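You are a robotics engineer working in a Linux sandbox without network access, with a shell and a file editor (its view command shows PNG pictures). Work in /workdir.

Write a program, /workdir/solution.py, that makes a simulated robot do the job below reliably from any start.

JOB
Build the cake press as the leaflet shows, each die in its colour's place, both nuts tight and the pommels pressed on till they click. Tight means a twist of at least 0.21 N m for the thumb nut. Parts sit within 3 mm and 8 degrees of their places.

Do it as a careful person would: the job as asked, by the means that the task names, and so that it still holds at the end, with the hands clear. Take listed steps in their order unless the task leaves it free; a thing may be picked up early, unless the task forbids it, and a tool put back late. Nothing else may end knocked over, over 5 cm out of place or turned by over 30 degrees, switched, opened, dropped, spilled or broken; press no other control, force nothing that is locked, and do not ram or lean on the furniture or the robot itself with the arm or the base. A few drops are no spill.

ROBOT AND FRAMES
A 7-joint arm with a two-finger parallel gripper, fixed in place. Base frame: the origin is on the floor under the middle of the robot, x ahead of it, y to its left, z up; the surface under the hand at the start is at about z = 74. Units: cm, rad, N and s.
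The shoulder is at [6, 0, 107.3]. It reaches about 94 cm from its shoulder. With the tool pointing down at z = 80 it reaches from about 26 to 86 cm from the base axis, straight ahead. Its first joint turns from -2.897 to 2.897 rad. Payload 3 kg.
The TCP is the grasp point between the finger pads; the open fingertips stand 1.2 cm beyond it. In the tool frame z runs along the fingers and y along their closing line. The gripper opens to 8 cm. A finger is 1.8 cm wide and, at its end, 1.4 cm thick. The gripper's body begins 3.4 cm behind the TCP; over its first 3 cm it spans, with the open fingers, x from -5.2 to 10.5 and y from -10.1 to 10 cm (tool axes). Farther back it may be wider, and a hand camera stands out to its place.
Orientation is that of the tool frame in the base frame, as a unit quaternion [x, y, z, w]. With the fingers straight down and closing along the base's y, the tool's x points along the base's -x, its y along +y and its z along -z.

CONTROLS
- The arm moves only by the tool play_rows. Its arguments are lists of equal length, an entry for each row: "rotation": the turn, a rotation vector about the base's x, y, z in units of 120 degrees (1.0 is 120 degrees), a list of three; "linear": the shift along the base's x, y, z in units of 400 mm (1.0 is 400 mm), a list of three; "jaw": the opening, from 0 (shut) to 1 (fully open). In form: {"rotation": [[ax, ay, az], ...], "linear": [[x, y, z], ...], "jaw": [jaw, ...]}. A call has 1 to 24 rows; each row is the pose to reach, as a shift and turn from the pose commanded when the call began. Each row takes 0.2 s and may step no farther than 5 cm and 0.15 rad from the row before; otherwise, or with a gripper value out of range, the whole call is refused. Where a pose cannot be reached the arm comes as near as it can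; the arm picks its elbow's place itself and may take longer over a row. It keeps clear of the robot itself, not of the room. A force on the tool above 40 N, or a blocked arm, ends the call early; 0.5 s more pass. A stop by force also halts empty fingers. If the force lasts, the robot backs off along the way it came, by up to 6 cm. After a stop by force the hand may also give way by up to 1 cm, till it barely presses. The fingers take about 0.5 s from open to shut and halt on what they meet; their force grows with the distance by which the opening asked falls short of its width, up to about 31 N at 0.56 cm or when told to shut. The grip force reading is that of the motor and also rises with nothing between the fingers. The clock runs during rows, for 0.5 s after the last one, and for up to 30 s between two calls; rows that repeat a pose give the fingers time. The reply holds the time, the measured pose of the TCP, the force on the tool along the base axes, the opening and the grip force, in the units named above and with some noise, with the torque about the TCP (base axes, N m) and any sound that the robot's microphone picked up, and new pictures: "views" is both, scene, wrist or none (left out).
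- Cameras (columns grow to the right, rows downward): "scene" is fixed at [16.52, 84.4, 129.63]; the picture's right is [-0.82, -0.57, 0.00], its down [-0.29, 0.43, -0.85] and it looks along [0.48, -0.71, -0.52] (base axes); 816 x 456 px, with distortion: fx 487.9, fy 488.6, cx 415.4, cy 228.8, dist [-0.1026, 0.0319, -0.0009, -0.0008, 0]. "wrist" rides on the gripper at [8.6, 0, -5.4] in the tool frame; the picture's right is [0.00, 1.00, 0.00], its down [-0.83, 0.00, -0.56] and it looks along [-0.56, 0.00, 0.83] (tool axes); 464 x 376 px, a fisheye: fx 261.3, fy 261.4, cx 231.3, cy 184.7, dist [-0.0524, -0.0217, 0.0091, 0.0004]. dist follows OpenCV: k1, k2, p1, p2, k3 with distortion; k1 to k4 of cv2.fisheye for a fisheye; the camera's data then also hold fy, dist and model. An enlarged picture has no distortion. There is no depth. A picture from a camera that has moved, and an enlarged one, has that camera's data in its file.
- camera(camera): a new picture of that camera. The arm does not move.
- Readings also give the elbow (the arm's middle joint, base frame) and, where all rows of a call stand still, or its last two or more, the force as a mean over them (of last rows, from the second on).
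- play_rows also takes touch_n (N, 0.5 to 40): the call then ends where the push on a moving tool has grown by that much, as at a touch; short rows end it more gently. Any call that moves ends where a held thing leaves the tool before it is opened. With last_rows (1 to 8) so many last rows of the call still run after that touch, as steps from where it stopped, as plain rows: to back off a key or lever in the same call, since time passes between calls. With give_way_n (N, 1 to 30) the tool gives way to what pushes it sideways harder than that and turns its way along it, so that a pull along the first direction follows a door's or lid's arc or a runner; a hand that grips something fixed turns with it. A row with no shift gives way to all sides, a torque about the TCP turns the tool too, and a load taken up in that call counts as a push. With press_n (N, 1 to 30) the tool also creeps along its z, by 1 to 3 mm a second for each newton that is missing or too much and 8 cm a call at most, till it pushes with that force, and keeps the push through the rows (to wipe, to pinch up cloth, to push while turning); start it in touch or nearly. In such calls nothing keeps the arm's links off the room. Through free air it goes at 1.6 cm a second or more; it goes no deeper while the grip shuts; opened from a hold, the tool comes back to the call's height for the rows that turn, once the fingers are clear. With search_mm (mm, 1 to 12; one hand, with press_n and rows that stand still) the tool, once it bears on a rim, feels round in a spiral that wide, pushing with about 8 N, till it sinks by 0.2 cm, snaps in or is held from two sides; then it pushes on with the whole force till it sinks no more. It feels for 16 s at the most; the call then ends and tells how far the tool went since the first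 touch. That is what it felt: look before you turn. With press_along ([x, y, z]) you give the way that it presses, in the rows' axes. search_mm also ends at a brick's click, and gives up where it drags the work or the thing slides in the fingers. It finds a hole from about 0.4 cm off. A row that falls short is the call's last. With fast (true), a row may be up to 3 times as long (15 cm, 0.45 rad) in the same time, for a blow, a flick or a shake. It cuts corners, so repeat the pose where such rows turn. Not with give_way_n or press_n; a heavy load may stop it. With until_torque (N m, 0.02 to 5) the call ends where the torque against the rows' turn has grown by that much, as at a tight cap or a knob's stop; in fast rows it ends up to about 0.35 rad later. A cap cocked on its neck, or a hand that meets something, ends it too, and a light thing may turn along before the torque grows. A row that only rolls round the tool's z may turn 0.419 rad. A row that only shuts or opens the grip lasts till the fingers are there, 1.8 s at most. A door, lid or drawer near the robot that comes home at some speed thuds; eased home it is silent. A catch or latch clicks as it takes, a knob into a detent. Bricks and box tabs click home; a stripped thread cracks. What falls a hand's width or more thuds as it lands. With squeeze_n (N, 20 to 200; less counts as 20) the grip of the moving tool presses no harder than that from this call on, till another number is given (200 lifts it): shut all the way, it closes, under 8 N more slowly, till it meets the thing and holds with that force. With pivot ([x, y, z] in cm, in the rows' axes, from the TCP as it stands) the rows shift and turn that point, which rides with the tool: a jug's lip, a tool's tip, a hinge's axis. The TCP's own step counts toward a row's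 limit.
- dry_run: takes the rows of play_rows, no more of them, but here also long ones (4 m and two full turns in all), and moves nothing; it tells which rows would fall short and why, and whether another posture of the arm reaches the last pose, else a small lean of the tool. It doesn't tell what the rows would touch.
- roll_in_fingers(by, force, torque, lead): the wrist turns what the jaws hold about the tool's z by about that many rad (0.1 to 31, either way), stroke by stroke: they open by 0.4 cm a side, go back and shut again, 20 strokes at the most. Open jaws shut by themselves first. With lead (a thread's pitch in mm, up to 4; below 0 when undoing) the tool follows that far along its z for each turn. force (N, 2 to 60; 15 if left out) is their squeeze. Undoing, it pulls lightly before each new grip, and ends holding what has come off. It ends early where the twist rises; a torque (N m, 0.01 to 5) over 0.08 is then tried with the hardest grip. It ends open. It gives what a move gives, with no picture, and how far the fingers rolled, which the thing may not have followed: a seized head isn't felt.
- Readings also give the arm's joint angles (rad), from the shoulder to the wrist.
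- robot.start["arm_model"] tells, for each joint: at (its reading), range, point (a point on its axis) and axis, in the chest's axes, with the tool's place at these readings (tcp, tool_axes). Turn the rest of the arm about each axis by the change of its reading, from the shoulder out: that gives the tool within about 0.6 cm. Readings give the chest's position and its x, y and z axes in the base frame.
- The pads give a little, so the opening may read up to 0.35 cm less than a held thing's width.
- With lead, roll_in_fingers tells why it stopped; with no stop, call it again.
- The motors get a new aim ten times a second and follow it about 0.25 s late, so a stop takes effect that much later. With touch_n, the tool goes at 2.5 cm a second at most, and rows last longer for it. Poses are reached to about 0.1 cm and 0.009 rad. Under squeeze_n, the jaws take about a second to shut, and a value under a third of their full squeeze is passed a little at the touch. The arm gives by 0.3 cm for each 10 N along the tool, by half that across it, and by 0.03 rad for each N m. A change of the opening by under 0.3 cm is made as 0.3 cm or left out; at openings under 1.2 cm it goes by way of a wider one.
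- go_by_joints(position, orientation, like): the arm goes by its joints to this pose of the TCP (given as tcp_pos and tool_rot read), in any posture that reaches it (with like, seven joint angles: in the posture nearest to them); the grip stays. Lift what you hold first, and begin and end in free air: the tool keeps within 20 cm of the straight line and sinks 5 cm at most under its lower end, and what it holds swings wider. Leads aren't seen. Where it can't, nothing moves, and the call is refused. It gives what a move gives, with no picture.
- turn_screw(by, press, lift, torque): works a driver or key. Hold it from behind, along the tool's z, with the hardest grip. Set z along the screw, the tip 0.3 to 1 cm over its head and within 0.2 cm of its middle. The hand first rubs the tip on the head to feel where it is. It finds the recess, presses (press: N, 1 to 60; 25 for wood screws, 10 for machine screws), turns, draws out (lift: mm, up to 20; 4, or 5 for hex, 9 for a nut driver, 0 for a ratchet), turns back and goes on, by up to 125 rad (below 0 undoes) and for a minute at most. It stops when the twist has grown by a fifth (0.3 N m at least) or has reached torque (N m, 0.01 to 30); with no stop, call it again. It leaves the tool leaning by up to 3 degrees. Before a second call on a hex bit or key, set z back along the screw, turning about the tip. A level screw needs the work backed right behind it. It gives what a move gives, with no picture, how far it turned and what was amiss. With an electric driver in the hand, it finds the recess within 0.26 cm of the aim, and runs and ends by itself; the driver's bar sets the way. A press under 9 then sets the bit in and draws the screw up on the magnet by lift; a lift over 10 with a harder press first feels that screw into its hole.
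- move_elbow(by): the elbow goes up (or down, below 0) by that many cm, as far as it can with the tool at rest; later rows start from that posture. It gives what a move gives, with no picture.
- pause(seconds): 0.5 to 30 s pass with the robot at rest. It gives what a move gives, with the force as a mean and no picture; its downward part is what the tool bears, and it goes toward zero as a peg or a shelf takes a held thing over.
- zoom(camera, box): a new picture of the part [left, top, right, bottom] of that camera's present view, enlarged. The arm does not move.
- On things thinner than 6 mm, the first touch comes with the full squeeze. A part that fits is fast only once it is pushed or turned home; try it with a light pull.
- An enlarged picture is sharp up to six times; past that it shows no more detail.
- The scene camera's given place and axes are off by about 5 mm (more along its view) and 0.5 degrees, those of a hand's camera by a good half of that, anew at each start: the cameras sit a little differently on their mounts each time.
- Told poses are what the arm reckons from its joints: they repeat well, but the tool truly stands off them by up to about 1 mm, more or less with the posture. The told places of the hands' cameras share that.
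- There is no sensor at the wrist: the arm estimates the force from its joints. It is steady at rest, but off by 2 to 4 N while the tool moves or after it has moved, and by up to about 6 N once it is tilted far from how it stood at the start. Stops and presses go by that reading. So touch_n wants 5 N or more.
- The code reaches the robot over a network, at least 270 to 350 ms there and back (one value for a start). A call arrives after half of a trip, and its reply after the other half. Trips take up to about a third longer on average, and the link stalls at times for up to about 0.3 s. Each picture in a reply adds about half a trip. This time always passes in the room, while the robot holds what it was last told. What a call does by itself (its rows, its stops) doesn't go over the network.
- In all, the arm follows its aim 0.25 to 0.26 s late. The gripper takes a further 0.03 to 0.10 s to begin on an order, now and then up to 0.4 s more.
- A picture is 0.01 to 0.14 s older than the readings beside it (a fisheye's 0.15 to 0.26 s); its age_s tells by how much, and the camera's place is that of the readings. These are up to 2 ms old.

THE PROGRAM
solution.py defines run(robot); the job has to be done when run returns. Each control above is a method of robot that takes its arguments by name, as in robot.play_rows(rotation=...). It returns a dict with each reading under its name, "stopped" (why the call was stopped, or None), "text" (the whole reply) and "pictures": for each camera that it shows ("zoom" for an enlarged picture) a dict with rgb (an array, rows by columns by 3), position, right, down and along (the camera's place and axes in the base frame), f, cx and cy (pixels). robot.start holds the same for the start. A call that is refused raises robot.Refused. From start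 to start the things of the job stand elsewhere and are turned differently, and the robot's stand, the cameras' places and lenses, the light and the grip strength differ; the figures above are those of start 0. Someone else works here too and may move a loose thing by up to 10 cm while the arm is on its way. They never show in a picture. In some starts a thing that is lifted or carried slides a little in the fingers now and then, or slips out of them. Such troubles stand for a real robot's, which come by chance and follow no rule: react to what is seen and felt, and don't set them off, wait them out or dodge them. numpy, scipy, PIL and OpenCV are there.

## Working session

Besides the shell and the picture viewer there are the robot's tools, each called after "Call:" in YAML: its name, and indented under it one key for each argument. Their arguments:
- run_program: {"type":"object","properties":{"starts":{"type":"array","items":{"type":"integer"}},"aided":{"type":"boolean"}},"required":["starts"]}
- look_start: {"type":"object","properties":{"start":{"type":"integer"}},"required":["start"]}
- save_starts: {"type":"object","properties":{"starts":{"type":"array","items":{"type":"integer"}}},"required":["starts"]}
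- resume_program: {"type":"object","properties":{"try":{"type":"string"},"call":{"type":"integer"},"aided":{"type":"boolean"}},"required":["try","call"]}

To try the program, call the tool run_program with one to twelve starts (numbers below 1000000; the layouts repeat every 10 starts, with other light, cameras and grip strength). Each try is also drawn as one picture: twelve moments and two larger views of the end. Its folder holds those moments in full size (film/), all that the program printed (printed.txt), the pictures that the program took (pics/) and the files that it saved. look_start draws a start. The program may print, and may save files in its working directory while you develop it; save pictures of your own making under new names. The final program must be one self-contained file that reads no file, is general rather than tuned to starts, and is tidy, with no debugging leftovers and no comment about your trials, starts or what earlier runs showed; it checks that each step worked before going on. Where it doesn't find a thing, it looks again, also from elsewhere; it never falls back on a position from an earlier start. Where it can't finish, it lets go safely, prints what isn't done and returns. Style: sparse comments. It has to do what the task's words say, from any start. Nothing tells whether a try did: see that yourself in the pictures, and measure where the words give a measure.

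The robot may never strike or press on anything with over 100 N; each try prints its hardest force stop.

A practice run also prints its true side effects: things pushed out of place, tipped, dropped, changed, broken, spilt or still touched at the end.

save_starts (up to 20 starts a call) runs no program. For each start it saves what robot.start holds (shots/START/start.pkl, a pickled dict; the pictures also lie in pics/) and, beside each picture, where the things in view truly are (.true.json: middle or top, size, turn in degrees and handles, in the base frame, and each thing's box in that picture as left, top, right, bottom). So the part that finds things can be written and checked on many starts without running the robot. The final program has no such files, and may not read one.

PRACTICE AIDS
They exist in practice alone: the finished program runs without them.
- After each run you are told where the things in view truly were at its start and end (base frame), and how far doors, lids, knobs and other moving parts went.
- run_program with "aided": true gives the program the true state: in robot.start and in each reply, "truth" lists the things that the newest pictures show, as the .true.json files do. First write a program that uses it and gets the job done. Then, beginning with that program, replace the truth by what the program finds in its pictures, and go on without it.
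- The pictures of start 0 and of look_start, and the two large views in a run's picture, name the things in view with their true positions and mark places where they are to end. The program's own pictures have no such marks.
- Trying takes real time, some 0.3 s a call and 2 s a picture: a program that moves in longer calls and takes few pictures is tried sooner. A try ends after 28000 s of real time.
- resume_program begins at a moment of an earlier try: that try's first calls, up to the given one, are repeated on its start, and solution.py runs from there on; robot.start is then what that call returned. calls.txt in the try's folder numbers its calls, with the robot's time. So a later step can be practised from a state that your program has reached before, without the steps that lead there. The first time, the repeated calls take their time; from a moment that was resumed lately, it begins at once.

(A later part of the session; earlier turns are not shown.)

```bash
cd /workdir; ls; ls src dev runs | head -120; ls /tmp; wc -l src/*
```

```text
dev
pics
runs
shots
solution.py
src
start0
dev:
base.py
build.sh
cal1.py
cal2.py
common.py
cover.py
d1.py
d2.py
d3.py
d4.py
det1.py
det2.py
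dims.py
ed.py
final.py
fk.py
harness.py
lg.sh
mont.py
off.py
pics.py
prof.py
raw.py
refit.py
sheet.py
show.py
st1.py
state.py
stats.py
strayset.py
t_drop.py
t_fine.py
t_job.py
t_reach.py
t_stress.py
t_survey.py
t_torture.py
t_x.py
v1.py

runs:
002_start3
003_start4
004_start0
005_start0
005_start1
005_start2
005_start3
005_start4
005_start5
005_start6
005_start7
005_start8
005_start9
006_start0
007_start0
008_start0
009_start0
010_start0
011_start0
012_start0
013_start0
014_start0
015_start0
016_start0
017_start0
018_start0
019_start0
020_start0
021_start0
022_start1
022_start2
022_start3
022_start5
023_start1
024_start4
024_start6
024_start7
025_start9
026_start9
027_start14
027_start16
027_start19
027_start8
028_start20
028_start21
028_start22
028_start23
028_start24
028_start25
028_start27
028_start29
029_start20
029_start21
029_start24
029_start25
029_start27
029_start29
030_start30
030_start31
030_start32
030_start33
030_start34
030_start35
030_start36
030_start37
030_start38
030_start39
031_start31
031_start32
031_start36
031_start37
032_start40
032_start46
033_start33
033_start35
033_start36
033_start37
033_start38
a.png
bash_jobs.1000
bash_tool_e716211b-8dd4-4001-8a09-02e3f957a606
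cards.pkl
cov2.py
cov3.py
e.py
e1.py
e2.py
e3.py
e4.py
e5.py
exp1.py
exp2.py
exp3.py
far.py
far2.py
leaf.png
lf.py
line_io_timeout_responses
m0.png
m1.png
m2.png
roll.py
safe_032.py
sh2.py
slips.py
src_022
src_024
src_027
src_029
src_030
src_030pre
src_032
st.py
t1.py
t10.py
t11.py
t12.py
t2.py
t3.py
t4.py
t5.py
t6.py
t7.py
t8.py
t9.py
tgt.py
v.py
  112 src/a_geom.py
   87 src/b_shapes.py
   91 src/c_parts.py
  132 src/d_view.py
  112 src/e_map.py
  143 src/f_arm.py
  196 src/g_room.py
   69 src/h_eye.py
  295 src/i_bench.py
  323 src/j_handle.py
  299 src/k_job.py
 1859 total
```

```bash
cd /workdir; cat src/a_geom.py src/b_shapes.py src/c_parts.py src/d_view.py
```

```text
"""Builds the three-cake press with one arm and its wrist camera. Units: cm, rad, N."""
import itertools
from contextlib import contextmanager, suppress
from dataclasses import dataclass, field

import cv2
import numpy as np
from scipy import ndimage
from scipy.optimize import least_squares
from scipy.spatial import cKDTree
from scipy.spatial.transform import Rotation

X, Y, Z = np.eye(3)
DOWN = np.diag([-1.0, 1.0, -1.0])


class Trouble(Exception):
    """A step did not work."""


class Stopped(Trouble):
    """The arm did not get where it was sent."""


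def turn(vector):
    return Rotation.from_rotvec(vector).as_matrix()


def turn_of(matrix):
    return Rotation.from_matrix(matrix).as_rotvec()


def unit(v):
    return v / np.maximum(np.linalg.norm(v, axis=-1, keepdims=True), 1e-9)


def heading(angle):
    return np.stack([np.cos(angle), np.sin(angle), np.zeros_like(angle)], -1)


def wrap(angle, span=2 * np.pi):
    return (angle + span / 2) % span - span / 2


def apart(a, b):
    return float(np.hypot(a[0] - b[0], a[1] - b[1]))


def level(p, z):
    return np.array([p[0], p[1], z], float)


def swing(a, b):
    """The shortest turn that takes direction a to direction b."""
    axis = np.cross(a, b)
    return unit(axis) * np.arctan2(np.linalg.norm(axis), a @ b)


def ball(centre, radius):
    return centre + radius * np.vstack([np.eye(3), -np.eye(3)])


def corners(boxes):
    return np.array([corner for box in boxes for corner in itertools.product(*np.transpose(box))])


def grid(*axes):
    """All sums of steps along the given (direction, reach, step) axes."""
    lines = [np.outer(np.arange(-round(reach / step), round(reach / step) + 1) * step, way)
             for way, reach, step in axes]
    points = np.zeros((1, 3))
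    for line in lines:
        points = (points[:, None] + line).reshape(-1, 3)
    return points


@dataclass
class Pose:
    p: np.ndarray
    R: np.ndarray = field(default_factory=lambda: np.eye(3))

    def __matmul__(self, other):
        return Pose(self.p + self.R @ other.p, self.R @ other.R)

    def inverse(self):
        return Pose(-self.R.T @ self.p, self.R.T)

    def out(self, points):
        return np.asarray(points, float) @ self.R.T + self.p

    def into(self, points):
        return (np.asarray(points, float) - self.p) @ self.R

    def moved(self, shift, spin=(0, 0, 0)):
        return Pose(self.p + shift, turn(spin) @ self.R)

    def spun(self, reach, step, axis=Z):
        return [self.moved(0, spin) for spin in grid((axis, reach, step))]

    def gap(self, other):
        return float(np.linalg.norm(other.p - self.p)), float(np.linalg.norm(turn_of(other.R @ self.R.T)))

    def toward(self, other, share):
        return self.moved(share * (other.p - self.p), share * turn_of(other.R @ self.R.T))

    @property
    def tilt(self):
        return float(np.arccos(np.clip(self.R[2, 2], -1, 1)))

    @property
    def yaw(self):
        return float(np.arctan2(self.R[1, 0], self.R[0, 0]))


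# Shapes. edges(eye) gives the edge points seen from there, each with the direction across its edge.

def across(points, tangents, eye):
    return unit(np.cross(tangents, points - eye))


def circle(radius, centre, count):
    angles = (np.arange(count) + 0.5) * 2 * np.pi / count
    return radius * heading(angles) + centre, heading(angles + np.pi / 2)


class Turned:
    """A solid of revolution, given by its half section as (radius, height) corners.
    From over it, only what lies above the given height shows; rough is how far the real thing is from round."""
    CELL = 0.01

    def __init__(self, *section, above=-1.0, rough=0.0):
        self.section = np.array(section, float)
        self.radius, self.height = self.section.max(0)
        self.above, self.rough = above, rough
        solid = np.zeros((int(self.height / self.CELL) + 9, int(self.radius / self.CELL) + 9), np.uint8)
        cv2.fillPoly(solid, [np.round(self.section / self.CELL).astype(np.int32) + [0, 4]], 1)
        self.solid = cv2.erode(solid, np.ones((3, 3), np.uint8)) > 0

    def rings(self):
        corners = self.section[np.linalg.norm(self.section - np.roll(self.section, 1, 0), axis=1) > 0.3]
        middles = (self.section + np.roll(self.section, 1, 0))[np.abs(np.diff(self.section[:, 1], prepend=0)) > 3] / 2
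        return np.vstack([circle(r, h * Z, int(1 + 7 * r))[0] for r, h in (*corners, *middles)])

    def edges(self, eye):
        points, normals = [], []
        sides = np.roll(self.section, -1, 0) - self.section
        ways = unit(sides)
        distance, bearing = np.hypot(eye[0], eye[1]) + 1e-6, np.arctan2(eye[1], eye[0])
        for i, (r, h) in enumerate(self.section):
            if r > 0 and ways[i] @ ways[i - 1] < 0.93:
                p, t = circle(r, h * Z, int(30 + 25 * r))
                points.append(p)
                normals.append(across(p, t, eye))
            nr, nz = ways[i, 1], -ways[i, 0]
            length = np.linalg.norm(sides[i])
            if nr > 0.05 and length > 0.2:
                count = int(3 + 4 * length)
                rs, hs = (self.section[i] + np.outer((np.arange(count) + 0.5) / count, sides[i])).T
                cosine = (rs * nr + (hs - eye[2]) * nz) / (distance * nr)
                ok = np.abs(cosine) < 1
                for sign in (1, -1):
                    out = heading(bearing + sign * np.arccos(cosine[ok]))
                    points.append(out * rs[ok, None] + np.outer(hs[ok], Z))
                    normals.append(out * nr + nz * Z)
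        points, normals = np.vstack(points), np.vstack(normals)
        rays = points[:, None] + unit(eye - points)[:, None] * np.geomspace(0.03, 11, 90)[:, None]
        rows = np.clip(rays[..., 2] / self.CELL + 4.5, 0, self.solid.shape[0] - 1).astype(int)
        cols = np.clip(np.hypot(rays[..., 0], rays[..., 1]) / self.CELL + 0.5, 0, self.solid.shape[1] - 1)
        seen = ~self.solid[rows, cols.astype(int)].any(1) & ((points[:, 2] > self.above) | (eye[2] < 0))
        return points[seen], normals[seen]


class Drawn:
    """Level rectangles (x, y, z, length, width) and circles (x, y, z, radius)."""
    rough = 0.0

    def __init__(self, rectangles=(), circles=()):
        parts = [circle(r, np.array([x, y, z]), int(24 + 18 * r)) for x, y, z, r in circles]
        for x, y, z, length, width in rectangles:
            for sign in (1, -1):
                for along, other, a, b in ((X, Y, length, width), (Y, X, width, length)):
                    steps = np.linspace(-1, 1, int(8 + 1.5 * a)) * max(a / 2 - 0.8, 0.3 * a)
                    parts.append((np.outer(steps, along) + sign * b / 2 * other + [x, y, z],
                                  np.tile(along, (len(steps), 1))))
        self.points, self.tangents = (np.vstack(p) for p in zip(*parts))

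    def edges(self, eye):
        return self.points, across(self.points, self.tangents, eye)


class Group:
    rough = 0.0

    def __init__(self, *members):
        self.members = [(shape, np.array(at, float)) for shape, at in members]

    def edges(self, eye):
        found = [(shape.edges(eye - at), at) for shape, at in self.members]
        return np.vstack([e[0] + at for e, at in found]), np.vstack([e[1] for e, _ in found])


# The press. Heights count from each part's underside; the base's frame lies in the middle of its top,
# with x along it and the yellow stripe toward -y.

PITCH, SPAN = 7.8, 13.5
BASE_THICK, SHOULDER, STUD_TOP = 1.6, 6.2, 8.6
CARD_WIDTH, CARD_HEIGHT, CARD_SLOPE = 42.0, 29.7, np.radians(62.5)

PEG = Turned((0, 0), (0.5, 0), (0.5, 0.45), (0.35, 0.6), (0, 0.6), above=0.1)
POST = Turned((0, 0), (0.9, 0), (0.9, SHOULDER - 0.15), (0.75, SHOULDER), (0.4, SHOULDER),
              (0.4, STUD_TOP - 0.2), (0.3, STUD_TOP), (0, STUD_TOP), above=4.5)
STRIPE = Drawn([(0, -3.8, 0, 8, 1)])
PEGS = Group(*((PEG, k * PITCH * X) for k in (-1, 0, 1)))
POSTS = Group((POST, -SPAN * X), (POST, SPAN * X))
BASE = Group((STRIPE, 0 * X), (PEGS, 0 * X), (POSTS, 0 * X))
BASE_RIM = Group((STRIPE, 0 * X), (Drawn([(0, 0, 0, 32, 9)]), 0 * X))


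def drilled(length, width, thick, big, small):
    holes = [(k * PITCH, 0, thick, big) for k in (-1, 0, 1)] + [(k * SPAN, 0, thick, small) for k in (-1, 1)]
    return Drawn([(0, 0, thick, length - 0.06, width - 0.06)], holes)


DIE = Turned((0, 0.7), (0.55, 0.7), (0.55, 0), (2.13, 0), (2.2, 0.07), (2.2, 1.5), (2.1, 1.6), (0, 1.6), above=0.02)
TUBE = Turned((2.26, 0.05), (2.46, 0.05), (2.46, 3.38), (2.26, 3.38))
PLUNGER = Turned((0, 0), (2.05, 0), (2.2, 0.15), (2.2, 0.91), (0.5, 0.91), (0.5, 9.05), (0.35, 9.2), (0, 9.2))
BUSH = Turned((0.55, 0), (0.7, 0), (0.795, 0.1), (0.795, 1.04), (1.3, 1.04), (1.3, 1.86), (1.26, 1.9),
              (0.61, 1.9), (0.55, 1.84))
NUT = Turned((0.45, 0), (0.9, 0), (0.9, 0.6), (1.615, 0.6), (1.615, 1.66), (0.45, 1.66), above=0.3, rough=0.03)
POMMEL = Turned((0, 1.2), (0.55, 1.2), (0.55, 0), (0.98, 0), (0.98, 1.24), (1.5, 1.59), (1.5, 2.39), (1.15, 2.68),
                (0.6, 2.9), (0, 2.97))

# What shows of a seat from above.
DIE_TOP, TUBE_TOP = Turned(*DIE.section, above=1.0), Turned(*TUBE.section, above=3.0)
STEM_TOP, STUD = Turned(*PLUNGER.section, above=8.0), Turned(*POST.section, above=7.4)
FLANGE = Turned(*BUSH.section, above=1.1)


@dataclass(eq=False)
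class Kind:
    name: str
    count: int
    shape: object
    width: float
    height: float
    tips: float           # height of the fingertips in the grasp
    face: tuple           # radius and height of the circle that shows best from above
    tint: tuple           # ranges of log red/green, green/blue and brightness against the wood
    rests: tuple = (0,)   # the tilts, in degrees, at which it can lie on the table
    waist: float = 0.0    # where along its axis it is taken when it has fallen over
    length: float = 0.0
    lead: float = 0.0     # how far along its axis its middle lies from its bulk

    @property
    def size(self):
        return max(self.shape.radius, self.height / 2)

    def resting(self, place, R):
        """Its pose when, turned by R, it lies with its middle over a place."""
        section = np.array([(self.length / 2, 0)]) if self.length else self.shape.section
        lift = (section @ [np.hypot(*R[:2, 2]), -R[2, 2]]).max()
        return Pose(level(place - self.height / 2 * R[:, 2], place[2] + lift), R)

    def postures(self, place, tilt, fineness):
        """Its poses at a tilt, turned all round, with its bulk over a place."""
        spins = np.linspace(0, 2 * np.pi, int((fineness * self.size + 8) * np.sin(tilt)) + 1, endpoint=False)
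        turns = [turn(spin * Z) @ turn(tilt * Y) for spin in spins]
        return [self.resting(place + self.lead * level(R[:, 2], 0), R) for R in turns]


def die(colour, tint):
    return Kind(f'{colour} die', 1, DIE, 4.4, 1.6, 0.88, (2.2, 1.55), tint, (0, 90, 180), 1.6)


ANY = (-9, 9)
PALE = ((-0.38, -0.05), (-0.48, -0.1), (-0.25, 9))
YELLOW = die('yellow', ((-0.3, 0.2), (0.17, 9), ANY))
RED = die('red', ((0.2, 9), (-9, 0.1), ANY))
GREEN = die('green', ((-9, -0.38), (-0.2, 9), ANY))
TUBES = Kind('tube', 3, TUBE, 4.92, 3.4, 1.8, (2.36, 3.4), ((-0.2, 0.2), (-0.25, 0.17), (-9, 0.3)), (0, 90), 2.6)
PLUNGERS = Kind('plunger', 3, PLUNGER, 1.0, 9.2, 6.8, (2.2, 0.9), PALE, (0, 102), 7.0, lead=2.4)
BUSHES = Kind('bush', 3, BUSH, 2.6, 1.9, 1.15, (1.3, 1.9), ((-0.25, 0.45), (-0.25, 9), ANY), (0, 63, 90, 180), 1.75)
NUTS = Kind('thumb nut', 2, NUT, 3.2, 1.66, 0.35, (1.6, 1.66), ((0.1, 9), (-0.25, 9), ANY), (0, 40, 90, 180), 1.65)
POMMELS = Kind('pommel', 3, POMMEL, 3.0, 2.9, 1.1, (1.5, 2.3), ((-0.4, 0.02), (-0.55, -0.05), (-9, -0.1)),
               (0, 72, 90, 135, 180), 2.0)
ROUND = (YELLOW, RED, GREEN, TUBES, PLUNGERS, BUSHES, NUTS, POMMELS)
PLATE = Kind('bed plate', 1, drilled(31, 5.8, 0.8, 2.51, 0.98), 5.8, 0.8, 0.1, (2.5, 2.0), PALE, length=31)
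BAR = Kind('guide bar', 1, drilled(30, 3.6, 1.0, 0.87, 0.48), 3.6, 1.0, 0.25, (0.85, 1.0), PALE, length=30)
STAND = Kind('base', 1, BASE, 9.0, 0, 0, (0, BASE_THICK), ((-9, -0.25), (-9, -0.36), ANY), length=32)
REST = Kind('rest under the plate', 1, None, 6.8, 1.2, 0, (), TUBES.tint, length=24)


# Pictures and the fitting of shapes to them.

class View:
    """An enlarged (pinhole) picture; hidden(points) tells what the hand covers."""
    MIX = np.array([[0.3, 0.5, 0.2], [1.2, -1.2, 0], [0.45, 0.45, -0.9]], np.float32)

    def __init__(self, picture, pose, hidden=None):
        self.rgb = np.asarray(picture['rgb'], np.float32)
        self.pose, self.f = pose, picture['f']
        self.centre = np.array([picture['cx'], picture['cy']]) - 0.5
        self.size = np.array(self.rgb.shape[1::-1])
        self.hidden = hidden or (lambda points: np.zeros(len(points), bool))
        self.sharp = cv2.GaussianBlur(self.rgb, (0, 0), 0.9) @ self.MIX.T
        self.blurred = {}

    def project(self, points):
        c = self.pose.into(points)
        return c[..., :2] / np.maximum(c[..., 2:], 1e-3) * self.f + self.centre

    def shows(self, points, margin=4):
        uv = self.project(points)
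        return ((uv > margin) & (uv < self.size - 1 - margin)).all(-1)

    def sample(self, image, points):
        uv = self.project(points).astype(np.float32)
        return cv2.remap(image, uv[..., 0], uv[..., 1], cv2.INTER_LINEAR, borderMode=cv2.BORDER_REPLICATE)

    def pixel(self, point):
        return float(self.pose.into(point)[..., 2].mean() / self.f)

    def cover(self, outline):
        """From now on, what lies behind this outline counts as hidden."""
        hull, hidden = cv2.convexHull(self.project(outline).astype(np.int32)), self.hidden
        mask = cv2.fillConvexPoly(np.zeros(self.rgb.shape[:2], np.uint8), hull, 1)
        cv2.polylines(mask, [hull], True, 1, int(0.25 / self.pixel(outline)) + 1)
        self.hidden = lambda points: hidden(points) | (self.sample(mask, points[None])[0] > 0)

    def edges(self, shape, pose):
        points, normals = shape.edges(pose.into(self.pose.p))
        points, normals = pose.out(points), normals @ pose.R.T
        seen = self.shows(points) & ~self.hidden(points)
        return points[seen], normals[seen]

    def slopes(self, blur):
        if blur not in self.blurred:
            soft = cv2.GaussianBlur(self.sharp, (0, 0), blur)
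            self.blurred[blur] = [g * (blur + 1) / (soft[..., :1] + 20) for g in np.gradient(soft, axis=(0, 1))]
        return self.blurred[blur]

    def match(self, shape, pose, shifts, step):
        """How well the shape's edges lie on the picture's, for each shift."""
        points, normals = self.edges(shape, pose)
        if len(points) < 12:
            return np.zeros(len(shifts))
        thin = 1 + len(points) // 260
        points, normals = points[::thin], normals[::thin]
        blur = max(round(0.55 * step / self.pixel(points), 1), 0.8)
        places = points + shifts[:, None]
        gy, gx = (self.sample(slope, places) for slope in self.slopes(blur))
        nx, ny = unit(normals @ self.pose.R[:, :2]).T[..., None]
        force = np.linalg.norm(gx * nx + gy * ny, axis=2) - np.linalg.norm(gx * ny - gy * nx, axis=2)
        force = np.maximum(force, 0) * self.shows(places, 0)
        return (force / (force + 0.07)).mean(1)

    def offsets(self, points, normals, reach):
        """Distance to the picture's edge along each normal, and that edge's weight."""
        pixel = self.pixel(points)
        steps = np.arange(-2 * reach - 3, 2 * reach + 4) / 2
        tangents = unit(np.cross(normals, points - self.pose.p))
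        line = points[:, None] + normals[:, None] * (steps * pixel)[:, None]
        values = sum(self.sample(self.sharp, line + tangents[:, None] * k * pixel) for k in (-1.5, 0, 1.5)) / 3
        slope = np.linalg.norm(values[:, 2:] - values[:, :-2], axis=2) / (values[..., 0].mean(1, keepdims=True) + 20)
        before, here, after = slope[:, :-2], slope[:, 1:-1], slope[:, 2:]
        steps = steps[2:-2]
        peaks = np.where((here >= before) & (here > after), here, 0)
        pick = np.arange(len(points)), np.argmax(peaks * np.exp(-0.5 * (steps / (0.7 * reach)) ** 2), 1)
        bend = np.minimum(before[pick] - 2 * here[pick] + after[pick], -1e-9)
        fine = np.clip(0.5 * (before[pick] - after[pick]) / bend, -1, 1)
        force = np.maximum(peaks[pick] - 0.008, 0)
        return (steps[pick[1]] + fine / 2) * pixel, force / (force + 0.03)


def robust(rows, offsets, weights, prior, drift, tolerance):
    """Least squares that drops outliers; prior holds each unknown's spread about -drift."""
    step = np.zeros(rows.shape[1])
    for limit in (3, 2, 1.4, 1, 1):
        miss = (offsets - rows @ step) / (limit * tolerance)
        w = weights * np.maximum(1 - miss ** 2, 0) ** 2 / tolerance ** 2
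        step = np.linalg.solve(rows.T * w @ rows + np.diag(prior ** -2.0),
                               rows.T @ (w * offsets) - drift / prior ** 2)
    return step


LOOSE = (1, 1, 1, 0.15, 0.15, 0.2)


def fit(views, shape, pose, spread, frame=np.eye(3), reaches=(5, 4, 3, 2, 2)):
    """Refines a pose. spread: how far it may shift and turn along the frame's axes.
    Returns the pose and the share of the shape's edges that the pictures bear out."""
    prior, drift, support = np.maximum(np.array(spread, float), 1e-5), np.zeros(6), 0.0
    for reach in reaches:
        found = []
        for view in views:
            points, normals = view.edges(shape, pose)
            if len(points) >= 12:
                offsets, weights = view.offsets(points, normals, max(reach, int(2 * shape.rough / view.pixel(points))))
                rows = np.hstack([normals @ frame, np.cross(points - pose.p, normals) @ frame])
                found.append((rows, offsets, weights, np.full(len(points), view.pixel(points))))
        if not found:
            return pose, 0.0
        rows, offsets, weights, pixel = (np.concatenate(f) for f in zip(*found))
        step = robust(rows, offsets, weights, prior, drift, np.maximum(pixel * (0.8 + 0.4 * reach), 2.5 * shape.rough))
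        pose, drift = pose.moved(frame @ step[:3], frame @ step[3:]), drift + step
        close = np.abs(offsets - rows @ step) < np.maximum(1.1 * pixel, 0.015 + shape.rough)
        support = float(np.mean(close * np.minimum(2.5 * weights, 1)))
    return pose, support


def search(view, shape, poses, spread, axes, step, frame=np.eye(3)):
    """Tries the poses over a grid of (direction, reach) axes and refines the best places."""
    shifts = grid(*((way, reach, step) for way, reach in axes))
    scores = np.array([view.match(shape, pose, shifts, step) for pose in poses])
    results, top = [], scores.max()
    for _ in range(5):
        i, k = np.unravel_index(scores.argmax(), scores.shape)
        if scores[i, k] < 0.75 * top:
            break
        results.append(fit([view], shape, poses[i].moved(shifts[k]), spread, frame))
        scores[max(i - 1, 0):i + 2, np.linalg.norm(shifts - shifts[k], axis=1) < 1.8 * step] = 0
    return max(results, key=lambda r: r[1])
```

```bash
cd /workdir; cat src/e_map.py src/f_arm.py src/g_room.py
```

```text
def best_patch(mask, cell, reach, yaws, weights):
    """Score, cell and yaw at which a mask fits best to the weights(u, v) laid over it."""
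    half, best = int(reach / cell), (-1.0, None, 0.0)
    y, x = np.mgrid[-half:half + 1, -half:half + 1] * cell
    for yaw in yaws:
        parts = weights(x * np.cos(yaw) + y * np.sin(yaw), y * np.cos(yaw) - x * np.sin(yaw))
        kernel = sum(weight * part / part.sum() for weight, part in parts)
        score = cv2.filter2D(mask.astype(np.float32), -1, kernel, borderType=cv2.BORDER_CONSTANT)
        if score.max() > best[0]:
            best = float(score.max()), np.unravel_index(score.argmax(), score.shape), yaw
    return best


class Ground:
    """A wide view redrawn from straight above, for finding things on the table."""
    CELL = 0.14

    def __init__(self, view, table):
        self.view, self.table, self.z = view, table, table + 1.6
        rays = np.c_[(corners([((0, 0), view.size)]) - view.centre) / view.f, np.ones(4)] @ view.pose.R.T
        feet = view.pose.p + rays * ((self.z - view.pose.p[2]) / np.minimum(rays[:, 2:], -0.4))
        xs, ys = np.meshgrid(*(np.arange(a, b, self.CELL) for a, b in zip(feet.min(0)[:2], feet.max(0))))
        self.points = np.dstack([xs, ys, np.full_like(xs, self.z)])
        self.inside = view.shows(self.points, 2)
        self.middle = np.median(self.points[self.inside], 0)
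        rgb = cv2.GaussianBlur(view.sample(view.rgb, self.points), (0, 0), 0.7)
        logs = np.log(rgb + 8)
        tint = np.dstack([-np.diff(logs), logs[..., 1]])
        woody = self.inside & self.within(tint, ((0.06, 0.45), (0.15, 0.65), ANY))
        self.tint = tint - np.median(tint[woody if woody.any() else self.inside], 0)
        self.wood = self.inside & self.within(self.tint, ((-0.12, 0.16), (-0.13, 0.2), (-1.0, 0.6)))
        soft = rgb @ View.MIX.T
        gy, gx = np.gradient(soft, axis=(0, 1))
        slope = np.sqrt((gx * gx + gy * gy).sum(2)) + 1e-6
        weight = self.inside / (slope * (slope + 0.05 * (soft[..., 0] + 20)))
        self.grain = (gx * gx - gy * gy).sum(2) * weight, (2 * gx * gy).sum(2) * weight

    @staticmethod
    def within(tint, ranges):
        low, high = np.array(ranges).T
        return ((tint > low) & (tint < high)).all(-1)

    def scale(self, height):
        return (self.view.pose.p[2] - self.z) / (self.view.pose.p[2] - self.table - height)

    def foot(self, point, height):
        return level(self.view.pose.p + (point - self.view.pose.p) / self.scale(height), self.table)

    def rounds(self, kinds=ROUND, rise=0.0):
        """(score, kind, place) of every circle with the size and colour of a part on the wood, or this much higher."""
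        found = []
        for kind in kinds:
            radius = kind.face[0] * self.scale(kind.face[1] + rise) / self.CELL
            y, x = np.mgrid[2 * (slice(-int(radius + 3), int(radius + 3) + 1),)]
            r = np.hypot(x, y) + 1e-9
            ring = np.exp(-((r - radius) ** 2))
            ring /= ring.sum() * r * r
            score = sum(cv2.filter2D(g, -1, ring * k, borderType=cv2.BORDER_CONSTANT)
                        for g, k in zip(self.grain, (x * x - y * y, 2 * x * y)))
            spokes = heading(np.arange(32) * np.pi / 16)[:, :2]
            for at in np.argwhere((score > 0.42) & (score == ndimage.maximum_filter(score, 15))):
                face, around = (tuple(np.clip(np.rint(at + spokes * d), 0, np.array(score.shape) - 1).astype(int).T)
                                for d in (0.68 * radius, radius + 1.0 / self.CELL))
                if (self.inside[face].all() and (rise or self.wood[around].mean() > 0.4)
                        and self.within(np.median(self.tint[face], 0), kind.tint)):
                    found.append((float(score[tuple(at)]), kind, self.foot(self.points[tuple(at)], kind.face[1])))
        return sorted(found, key=lambda f: -f[0])

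    def slab(self, kind):
        """Score and pose of the patch that looks most like a long part."""
        def weights(u, v):
            out = np.maximum(np.abs(u) - kind.length / 2, np.abs(v) - kind.width / 2)
            body = (out < 0) & ~((np.hypot(wrap(u, PITCH), v) < kind.face[0]) & (np.abs(u) < 1.5 * PITCH))
            return (1, body), (-1, (out < 1.5) & ~body)

        mask = cv2.blur((self.within(self.tint, kind.tint) & self.inside).astype(np.float32), (3, 3))
        score, cell, yaw = best_patch(mask[::3, ::3], 3 * self.CELL / self.scale(kind.face[1]), kind.length / 2 + 3,
                                      np.radians(np.arange(0, 180, 2)), weights)
        place = self.foot(self.points[::3, ::3][cell], kind.face[1])
        return score, Pose(place + (kind.face[1] - kind.height) * Z, turn(yaw * Z))

    def drawn(self, points):
        eye = self.view.pose.p
        return eye + (points - eye) * self.scale(points[..., 2:] - self.table)

    def cells(self, points):
        return ((self.drawn(points) - self.points[0, 0])[..., :2] / self.CELL).astype(np.float32)

    def at(self, points, layer):
        return cv2.remap(np.asarray(layer, np.float32), self.cells(points), None, cv2.INTER_LINEAR)

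    def behind(self, points):
        hull = cv2.convexHull(self.cells(points)).astype(np.int32)
        mask = cv2.fillConvexPoly(np.zeros(self.wood.shape, np.uint8), hull, 1)
        return cv2.polylines(mask, [hull], True, 1, 5) > 0

    def patches(self, kind, where, known):
        """Places of patches, of about a part's colour, that are neither wood nor one of the known things."""
        odd, coloured = self.inside & ~self.wood & where, self.within(self.tint, kind.tint)
        stark = ndimage.binary_opening(coloured & ~self.wood, iterations=2)
        for thing in known:
            odd &= ~self.behind(thing.points()) | (stark & ~self.within(self.tint, thing.kind.tint))
        labels, count = ndimage.label(ndimage.binary_dilation(odd, iterations=3))
        coloured, places = coloured | (kind is TUBES), []
        for label in range(1, count + 1):
            patch = (labels == label) & odd
            middle = self.points[patch].mean(0)
            if 0.8 < patch.sum() * self.CELL ** 2 < 45 and coloured[patch].mean() > 0.2:
                places += [self.foot(middle, 1.3)] * (not self.view.hidden(middle[None])[0])
        return places


class Arm:
    """Moves the hand. A stance is radius, bearing, height, twist against the bearing, and lean (x, y)."""
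    UPPER_ARM, FOREARM, CRANK, OFFSET, FLANGE = 32.7, 39.3, 0.212, 8.8, 20.7
    TWISTS = np.radians([-102, 192])

    def __init__(self, robot):
        self.robot, self.reading, self.jaw = robot, robot.start, 8.0
        self.aim, self.loaded, self.sounds, self.shunned = self.pose, False, '', []
        self.shoulder = np.add(robot.start['chest position'], robot.start['arm_model']['point'][1])

    @property
    def pose(self):
        return Pose(np.array(self.reading['tcp_pos'], float), Rotation.from_quat(self.reading['tool_rot']).as_matrix())

    @property
    def opening(self):
        return self.reading['opening']

    def bearing(self, point):
        return float(np.arctan2(point[1] - self.shoulder[1], point[0] - self.shoulder[0]))

    def stance(self, pose):
        lean, bearing = swing(-Z, pose.R[:, 2]), self.bearing(pose.p)
        twist = Pose(pose.p, turn(-lean) @ pose.R @ DOWN).yaw - bearing
        middle = self.TWISTS.mean()
        return np.array([apart(pose.p, self.shoulder), bearing, pose.p[2], middle + wrap(twist - middle), *lean[:2]])

    def posed(self, stance):
        radius, bearing, z, twist, *lean = stance
        return Pose(level(self.shoulder + radius * heading(bearing), z),
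                    turn([*lean, 0]) @ turn((bearing + twist) * Z) @ DOWN)

    def at(self, point, twist=0.0, lean=0.0):
        """The hand at a point; with a lean above 0 the fingers point away from the robot."""
        bearing = self.bearing(point)
        return self.posed([apart(point, self.shoulder), bearing, point[2], twist,
                           *lean * heading(bearing - np.pi / 2)[:2]])

    def posture(self, pose):
        """With the elbow up: the wrist's centre, the forearm's direction, the direction from the wrist to the
        tool's axis, and how much steeper than the forearm the tool points."""
        along = pose.R[:, 2]
        wrist = flange = pose.p - self.FLANGE * along
        for _ in range(4):
            line = wrist - self.shoulder
            span, ahead = np.linalg.norm(line), unit(level(line, 0))
            cosine = (span ** 2 + self.FOREARM ** 2 - self.UPPER_ARM ** 2) / (2 * span * self.FOREARM)
            slope = np.arcsin(line[2] / span) - np.arccos(min(cosine, 1)) - self.CRANK
            forearm = ahead * np.cos(slope) + Z * np.sin(slope)
            out = unit(forearm - (forearm @ along) * along)
            out *= np.copysign(1, out @ ahead)
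            wrist = flange - self.OFFSET * out
        return wrist, forearm, out, np.arctan2(-along[2], along @ ahead) + slope

    def limbs(self, pose):
        """The forearm's direction, the front ends of it and of the lobe on its left, and their thickness.
        A wrist that is nearly straight rolls to share the hand's twist; the elbow swings to share a sideways lean."""
        wrist, forearm, out, bend = self.posture(pose)
        along, ends = pose.R[:, 2], []
        for roll in (0, np.interp(bend, (0.15, 0.45, 0.6), (0.65, 0.4, 0)) * np.sign(0.8 - self.stance(pose)[3])):
            rolled = turn(roll * along) @ out
            ends += [wrist + self.OFFSET * (out - rolled) + left * np.cross(rolled, along) for left in (0, 7.5)]
        return forearm, np.array(ends), 6.3 + 7 * abs(along @ heading(self.bearing(pose.p) + np.pi / 2))

    def reaches(self, pose, spare=0.0):
        wrist, _, out, bend = self.posture(pose)
        x, y, _ = -out @ pose.R
        twists = np.array([self.stance(pose)[3], np.arctan2(y, x)])
        return (21.5 + spare < np.linalg.norm(wrist - self.shoulder) < 71.8 - spare
                and (np.abs(wrap(twists - self.TWISTS.mean())) < np.ptp(self.TWISTS) / 2).all()
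                and (pose.R[2, 2] < -0.995 or bend > 0.15)
                and not any(np.less(pose.gap(bad), (1.5, 0.3)).all() for bad in self.shunned))

    @contextmanager
    def trying(self, goal):
        """A pose on the way to which the arm is stopped is not chosen again."""
        try:
            yield
        except Stopped:
            self.shunned.append(goal)
            raise

    def ask(self, control, **arguments):
        try:
            return getattr(self.robot, control)(**arguments)
        except self.robot.Refused as refusal:
            raise Trouble(f'{control} was refused: {refusal}') from None

    def call(self, control, **arguments):
        self.reading = self.ask(control, **arguments)
        self.aim = self.pose
        self.sounds += str(self.reading.get('heard', ''))
        if self.loaded and (self.opening < 0.4 or 'left the tool' in str(self.reading['stopped'])):
            self.loaded = False
            raise Trouble('the part slipped out of the fingers')
        return self.reading['stopped']

    def play(self, poses, **options):
        """Runs through the poses, one a row. Returns why it was stopped, or None."""
        for first in range(0, len(poses), 24):
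            rows, aim = poses[first:first + 24], self.aim
            stopped = self.call('play_rows', linear=[((row.p - aim.p) / 40).tolist() for row in rows],
                                rotation=[(turn_of(row.R @ aim.R.T) / np.radians(120)).tolist() for row in rows],
                                jaw=[self.jaw / 8] * len(rows), **options)
            if stopped:
                return stopped
            if 'press_n' not in options:
                if np.greater(self.pose.gap(rows[-1]), (1.0, 0.07)).any():
                    return 'it fell short'
                # The joints move in small steps, so a reading only nudges the belief in what was commanded.
                self.aim = rows[-1].toward(self.pose, 0.25 if first + 24 >= len(poses) else 0)
        return None

    def follow(self, path, step=4.5, **options):
        """Goes along a path with a soft start and end, by at most step cm a row."""
        path = [self.aim, *path]
        marks = np.cumsum([0] + [max(np.divide(a.gap(b), (step, min(0.04 * step + 0.01, 0.135)))) + 1e-9
                                 for a, b in zip(path, path[1:])])
        count = int(np.ceil(marks[-1])) + (2 if step > 1 else 0)
        speeds = np.minimum(np.minimum(np.arange(count) + 1, count - np.arange(count)), 2 if step > 1 else 1)
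        places = np.interp(np.cumsum(speeds) / speeds.sum() * marks[-1], marks, np.arange(len(path)))
        legs = np.minimum(places.astype(int), len(path) - 2)
        return self.play([path[i].toward(path[i + 1], s - i) for i, s in zip(legs, places)], **options)

    def go(self, *path, step=4.5):
        stopped = self.follow(path, step)
        if stopped:
            raise Stopped(f'the arm was stopped: {stopped}')

    def creep(self, goal):
        """Goes slowly, and no further than to a touch."""
        if self.follow([goal], 0.5, touch_n=12):
            raise Stopped('the hand met something on its way')

    def grip(self, opening):
        self.jaw = float(np.clip(opening, 0, 8))
        self.play([self.aim] * 4)

    def raise_elbow(self):
        if abs(self.reading['joint angles'][2]) > 0.45:
            self.call('move_elbow', by=25)


def hand_boxes(opening):
    """Fingers, body, cable box, camera, its stalk and wrist, as (low, high) corners in the tool frame."""
    w = opening / 2
    fingers = [box for side in (1, -1) for box in (((-0.9, side * w, -0.6), (0.9, side * (w + 1.4), 1.2)),
                                                   ((-1.1, side * w, -3.4), (1.1, side * (w + 2.5), -0.6)))]
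    return np.sort(fingers + [((-2.1, -10.3, -10.3), (2.1, 10.3, -3.3)), ((-5.3, -1.7, -10), (-2, 1.7, -4.2)),
                              ((7, -1.3, -10), (10.9, 1.3, -4.3)), ((2, -1.3, -10), (7.5, 1.3, -6)),
                              ((-5, -5, -28), (5, 5, -10))], axis=1)


@dataclass(eq=False)
class Thing:
    kind: Kind
    pose: Pose
    fitted: bool = False
    stray: bool = False   # it may have fallen or been knocked, so it may lie any way up
    support: float = 1.0
    perched: bool = False  # it lies on other things

    @property
    def middle(self):
        return self.pose.out(self.kind.height / 2 * Z)

    @property
    def fallen(self):
        return self.pose.tilt > 0.3

    def outline(self):
        """Points all over it that the hand must keep off, in its own frame."""
        kind = self.kind
        if not kind.length:
            return kind.shape.rings()
        if kind is REST:
            battens = grid((X, 0.7, 0.7), (Y, 3.3, 0.55)) + kind.height * Z
            return np.vstack([battens - 11.25 * X, battens + 11.25 * X, grid((X, 10, 1), (Y, 0.8, 0.8)) + 0.3 * Z])
        top = grid((X, kind.length / 2, kind.length / 30), (Y, kind.width / 2, kind.width / 6)) + kind.height * Z
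        if kind is STAND:
            pegs = grid((X, PITCH, PITCH)) + PEG.height * Z
            return np.vstack([top, pegs, POST.rings() + SPAN * X, POST.rings() - SPAN * X])
        return np.vstack([top, top - kind.height * Z])

    def points(self):
        return self.pose.out(self.outline())

    def covers(self, points, margin):
        kind = self.kind
        if kind.length:
            local = np.abs(self.pose.into(points))
            return (local[..., 0] < kind.length / 2 + margin) & (local[..., 1] < kind.width / 2 + margin)
        reach = max(kind.shape.radius, kind.height / 2 * np.sin(self.pose.tilt))
        return np.linalg.norm((points - self.middle)[..., :2], axis=-1) < reach + margin


class Room:
    """What stands where: the parts, and whatever else hides the table's wood."""
    CELL = 0.5

    def __init__(self, arm, table):
        self.arm, self.table, self.things = arm, table, []
        reach = np.arange(-110, 110, self.CELL)
        self.cells = np.dstack([*np.meshgrid(reach, reach), np.zeros((len(reach),) * 2)]) + level(arm.shoulder, 0)
        self.seen, self.wood = np.zeros((2, *self.cells.shape[:2]), bool)
        self.clutter = self.card = np.zeros((0, 3))

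    def learn(self, ground):
        self.seen |= ground.at(self.cells + self.table * Z, ground.inside) > 0.5
        self.wood |= ground.at(self.cells + self.table * Z, ground.wood) > 0.5
        known = np.any([self.under(thing) for thing in self.things], 0)
        depth = ndimage.distance_transform_edt(self.seen & ~self.wood & ~known) * self.CELL
        depth = np.where(depth > 0.6, ndimage.maximum_filter(depth, 3), 0)
        depth[np.linalg.norm(self.cells - level(self.arm.shoulder, 0), axis=2) < 40] = 0
        cells, depth = self.cells[::3, ::3], ndimage.maximum_filter(depth, 2)[::3, ::3]
        self.clutter = (cells + (self.table + np.minimum(2.5 * depth, 26))[..., None] * Z)[depth > 0]

    def find_card(self):
        """The leaflet's card leans back from a straight gap in the wood."""
        def weights(u, v):
            along, ends = np.abs(v) < CARD_WIDTH / 2, np.abs(np.abs(v) - CARD_WIDTH / 2 - 1) < 1
            before, behind = np.abs(u + 1) < 1, np.abs(u - 1.5) < 1.5
            return (1, along & behind), (-0.5, ends & behind), (-0.5, along & before)

        known = np.any([thing.covers(self.cells + self.table * Z, 0) for thing in self.things], 0)
        gaps = np.where(self.seen & ~known, ~self.wood, 0.5)
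        score, cell, yaw = best_patch(gaps, self.CELL, CARD_WIDTH / 2 + 3, np.radians(np.arange(-90, 91)), weights)
        note('card', score, self.cells[cell], np.degrees(yaw))
        if score > 0.7:
            face = grid((X, CARD_HEIGHT / 2, CARD_HEIGHT / 24), (Y, CARD_WIDTH / 2, 1.5)) + CARD_HEIGHT / 2 * X
            self.card = Pose(level(self.cells[cell], self.table), turn(yaw * Z) @ turn(-CARD_SLOPE * Y)).out(face)

    def under(self, thing):
        return thing.covers(self.cells + self.table * Z, 1.5)

    def is_new(self, thing):
        return not any(np.linalg.norm(thing.middle - other.middle) < 1.5 for other in self.things)

    def enter(self, thing):
        if thing:
            self.things.append(thing)

    def strike(self, thing):
        self.things = [other for other in self.things if other is not thing]
        self.wood |= self.under(thing)

    def loose(self, kind):
        return [thing for thing in self.things if thing.kind is kind and not thing.fitted]

    def lacks(self, kind):
        return sum(thing.kind is kind for thing in self.things) < kind.count

    def wooden(self, points, mask=None):
        cells = np.rint((points - self.cells[0, 0]) / self.CELL).astype(int).clip(0, len(self.cells) - 1)
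        return (self.wood if mask is None else mask)[cells[..., 1], cells[..., 0]]

    def familiar(self, points):
        """Whether points lie within reach, and on a wide stretch of wood or on a known thing."""
        mask = ndimage.binary_opening(np.any([self.wood, *map(self.under, self.things)], 0), iterations=2)
        return self.wooden(points, mask) & (np.linalg.norm((points - self.arm.shoulder)[..., :2], axis=-1) < 95)

    def perches(self, eye, place):
        """Where the line of sight to a place passes over the tops of things."""
        spots = {}
        for thing in self.things:
            top = thing.pose.p[2] + thing.kind.height
            spot = level(place + (eye - place) * (top - self.table) / (eye[2] - self.table - 1.3), top)
            if thing.kind is not PLUNGERS and thing.covers(spot, 2):
                spots[round((top - self.table) / 1.5)] = spot
        return list(spots.values())

    def sight_gap(self, eye, place):
        """By how much the line of sight to a place on the table clears the press."""
        points = self.obstacles([t for t in self.things if not t.fitted and t.kind is not STAND], False) - place
        way = unit(eye - place)
        return np.linalg.norm(np.cross(points[points[:, 2] > 3], way), axis=1).min()

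    def open_table(self):
        """A function that tells how far points lie from all things and from the rim of the wood."""
        rim = self.cells[ndimage.binary_dilation(self.wood) & ~self.wood]
        tree = cKDTree(np.vstack([rim, self.obstacles()])[:, :2])
        return lambda points: (tree.query(points[:, :2])[0] * self.wooden(points)).min()

    def obstacles(self, but=(), others=True):
        return np.vstack([thing.points() for thing in self.things if thing not in but] + [self.card, self.clutter] * others)

    @contextmanager
    def imagining(self, added, removed=()):
        things, self.things = self.things, [t for t in self.things if t not in removed] + added
        yield
        self.things = things

    def clearance(self, pose, boxes, points):
        """Distance from the hand, with all that lies behind it, and from the forearm to the points."""
        local = pose.into(points)
        local = local[(np.abs(local[:, :2]) < 24).all(1) & (local[:, 2] > -30)]
        outside = np.maximum(boxes[:, :1] - local, local - boxes[:, 1:])
        outside[..., 2] = local[:, 2] - boxes[:, 1:, 2]
        gaps = np.linalg.norm(np.maximum(outside, 0), axis=2) + np.minimum(outside.max(2), 0)
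        forearm, ends, thick = self.arm.limbs(pose)
        away = points[points[:, 2] > ends[:, 2].min() - thick - 4] - ends[:, None]
        away -= np.clip(away @ forearm, -25, 0)[..., None] * forearm
        return min(gaps.min(initial=20), np.linalg.norm(away, axis=2).min(initial=40) - thick)

    def best(self, choices, boxes, but=(), margin=0.15, spare=0.0, graze=0.0):
        """Of (pose, cost) choices, the one in reach that leaves the hand most room; None if none is safe."""
        known, hull, scored = self.obstacles(but, False), corners(boxes), []
        for pose, cost in choices:
            lowest = pose.out(hull)[:, 2].min()
            if lowest > self.table + 0.08 and self.arm.reaches(pose, spare):
                room = min(self.clearance(pose, boxes, known[known[:, 2] > lowest - 0.03]),
                           self.clearance(pose, boxes, self.card) + graze)
                if room > margin:
                    doubt = np.clip(self.clearance(pose, boxes, self.clutter), 0, 3)
                    scored.append((2 * np.sqrt(min(room, 1.8)) + np.sqrt(doubt) - cost, pose))
        return max(scored, key=lambda s: s[0])[1] if scored else None

    def lifted(self, pose, boxes, points, margin, floor=0.0):
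        """The pose, raised until the boxes are margin from the points and floor above the table."""
        pose = pose.moved(max(self.table + floor - pose.out(corners(boxes))[:, 2].min(), 0) * Z)
        points = points[np.linalg.norm((points - pose.p)[:, :2], axis=1) < 45]
        while pose.p[2] < self.table + 36 and self.clearance(pose, boxes, points) < margin:
            pose = pose.moved(Z)
        return pose

    def route(self, stops, boxes, points, margin, floor):
        """Poses from above the first stop to above the last that pass over everything."""
        stops, stances = [self.arm.stance(stop) for stop in stops], []
        for a, b in zip(stops, stops[1:]):
            change = np.abs(b - a) * [1, max(a[0], b[0]), 0, 14, 20, 20]
            stances += list(np.linspace(a, b, int(np.linalg.norm(change) / 2) + 1, endpoint=False))
        stances = np.array(stances + stops[-1:])
        for stance in stances:
            stance[2] = self.lifted(self.arm.posed(stance), boxes, points, margin, floor).p[2]
        heights, order = ndimage.maximum_filter1d(stances[:, 2], 3), np.arange(len(stances))
        stances[:, 2] = (heights - 1.5 * np.abs(order - order[:, None])).max(1)
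        return [self.arm.posed(stance) for stance in stances]
```

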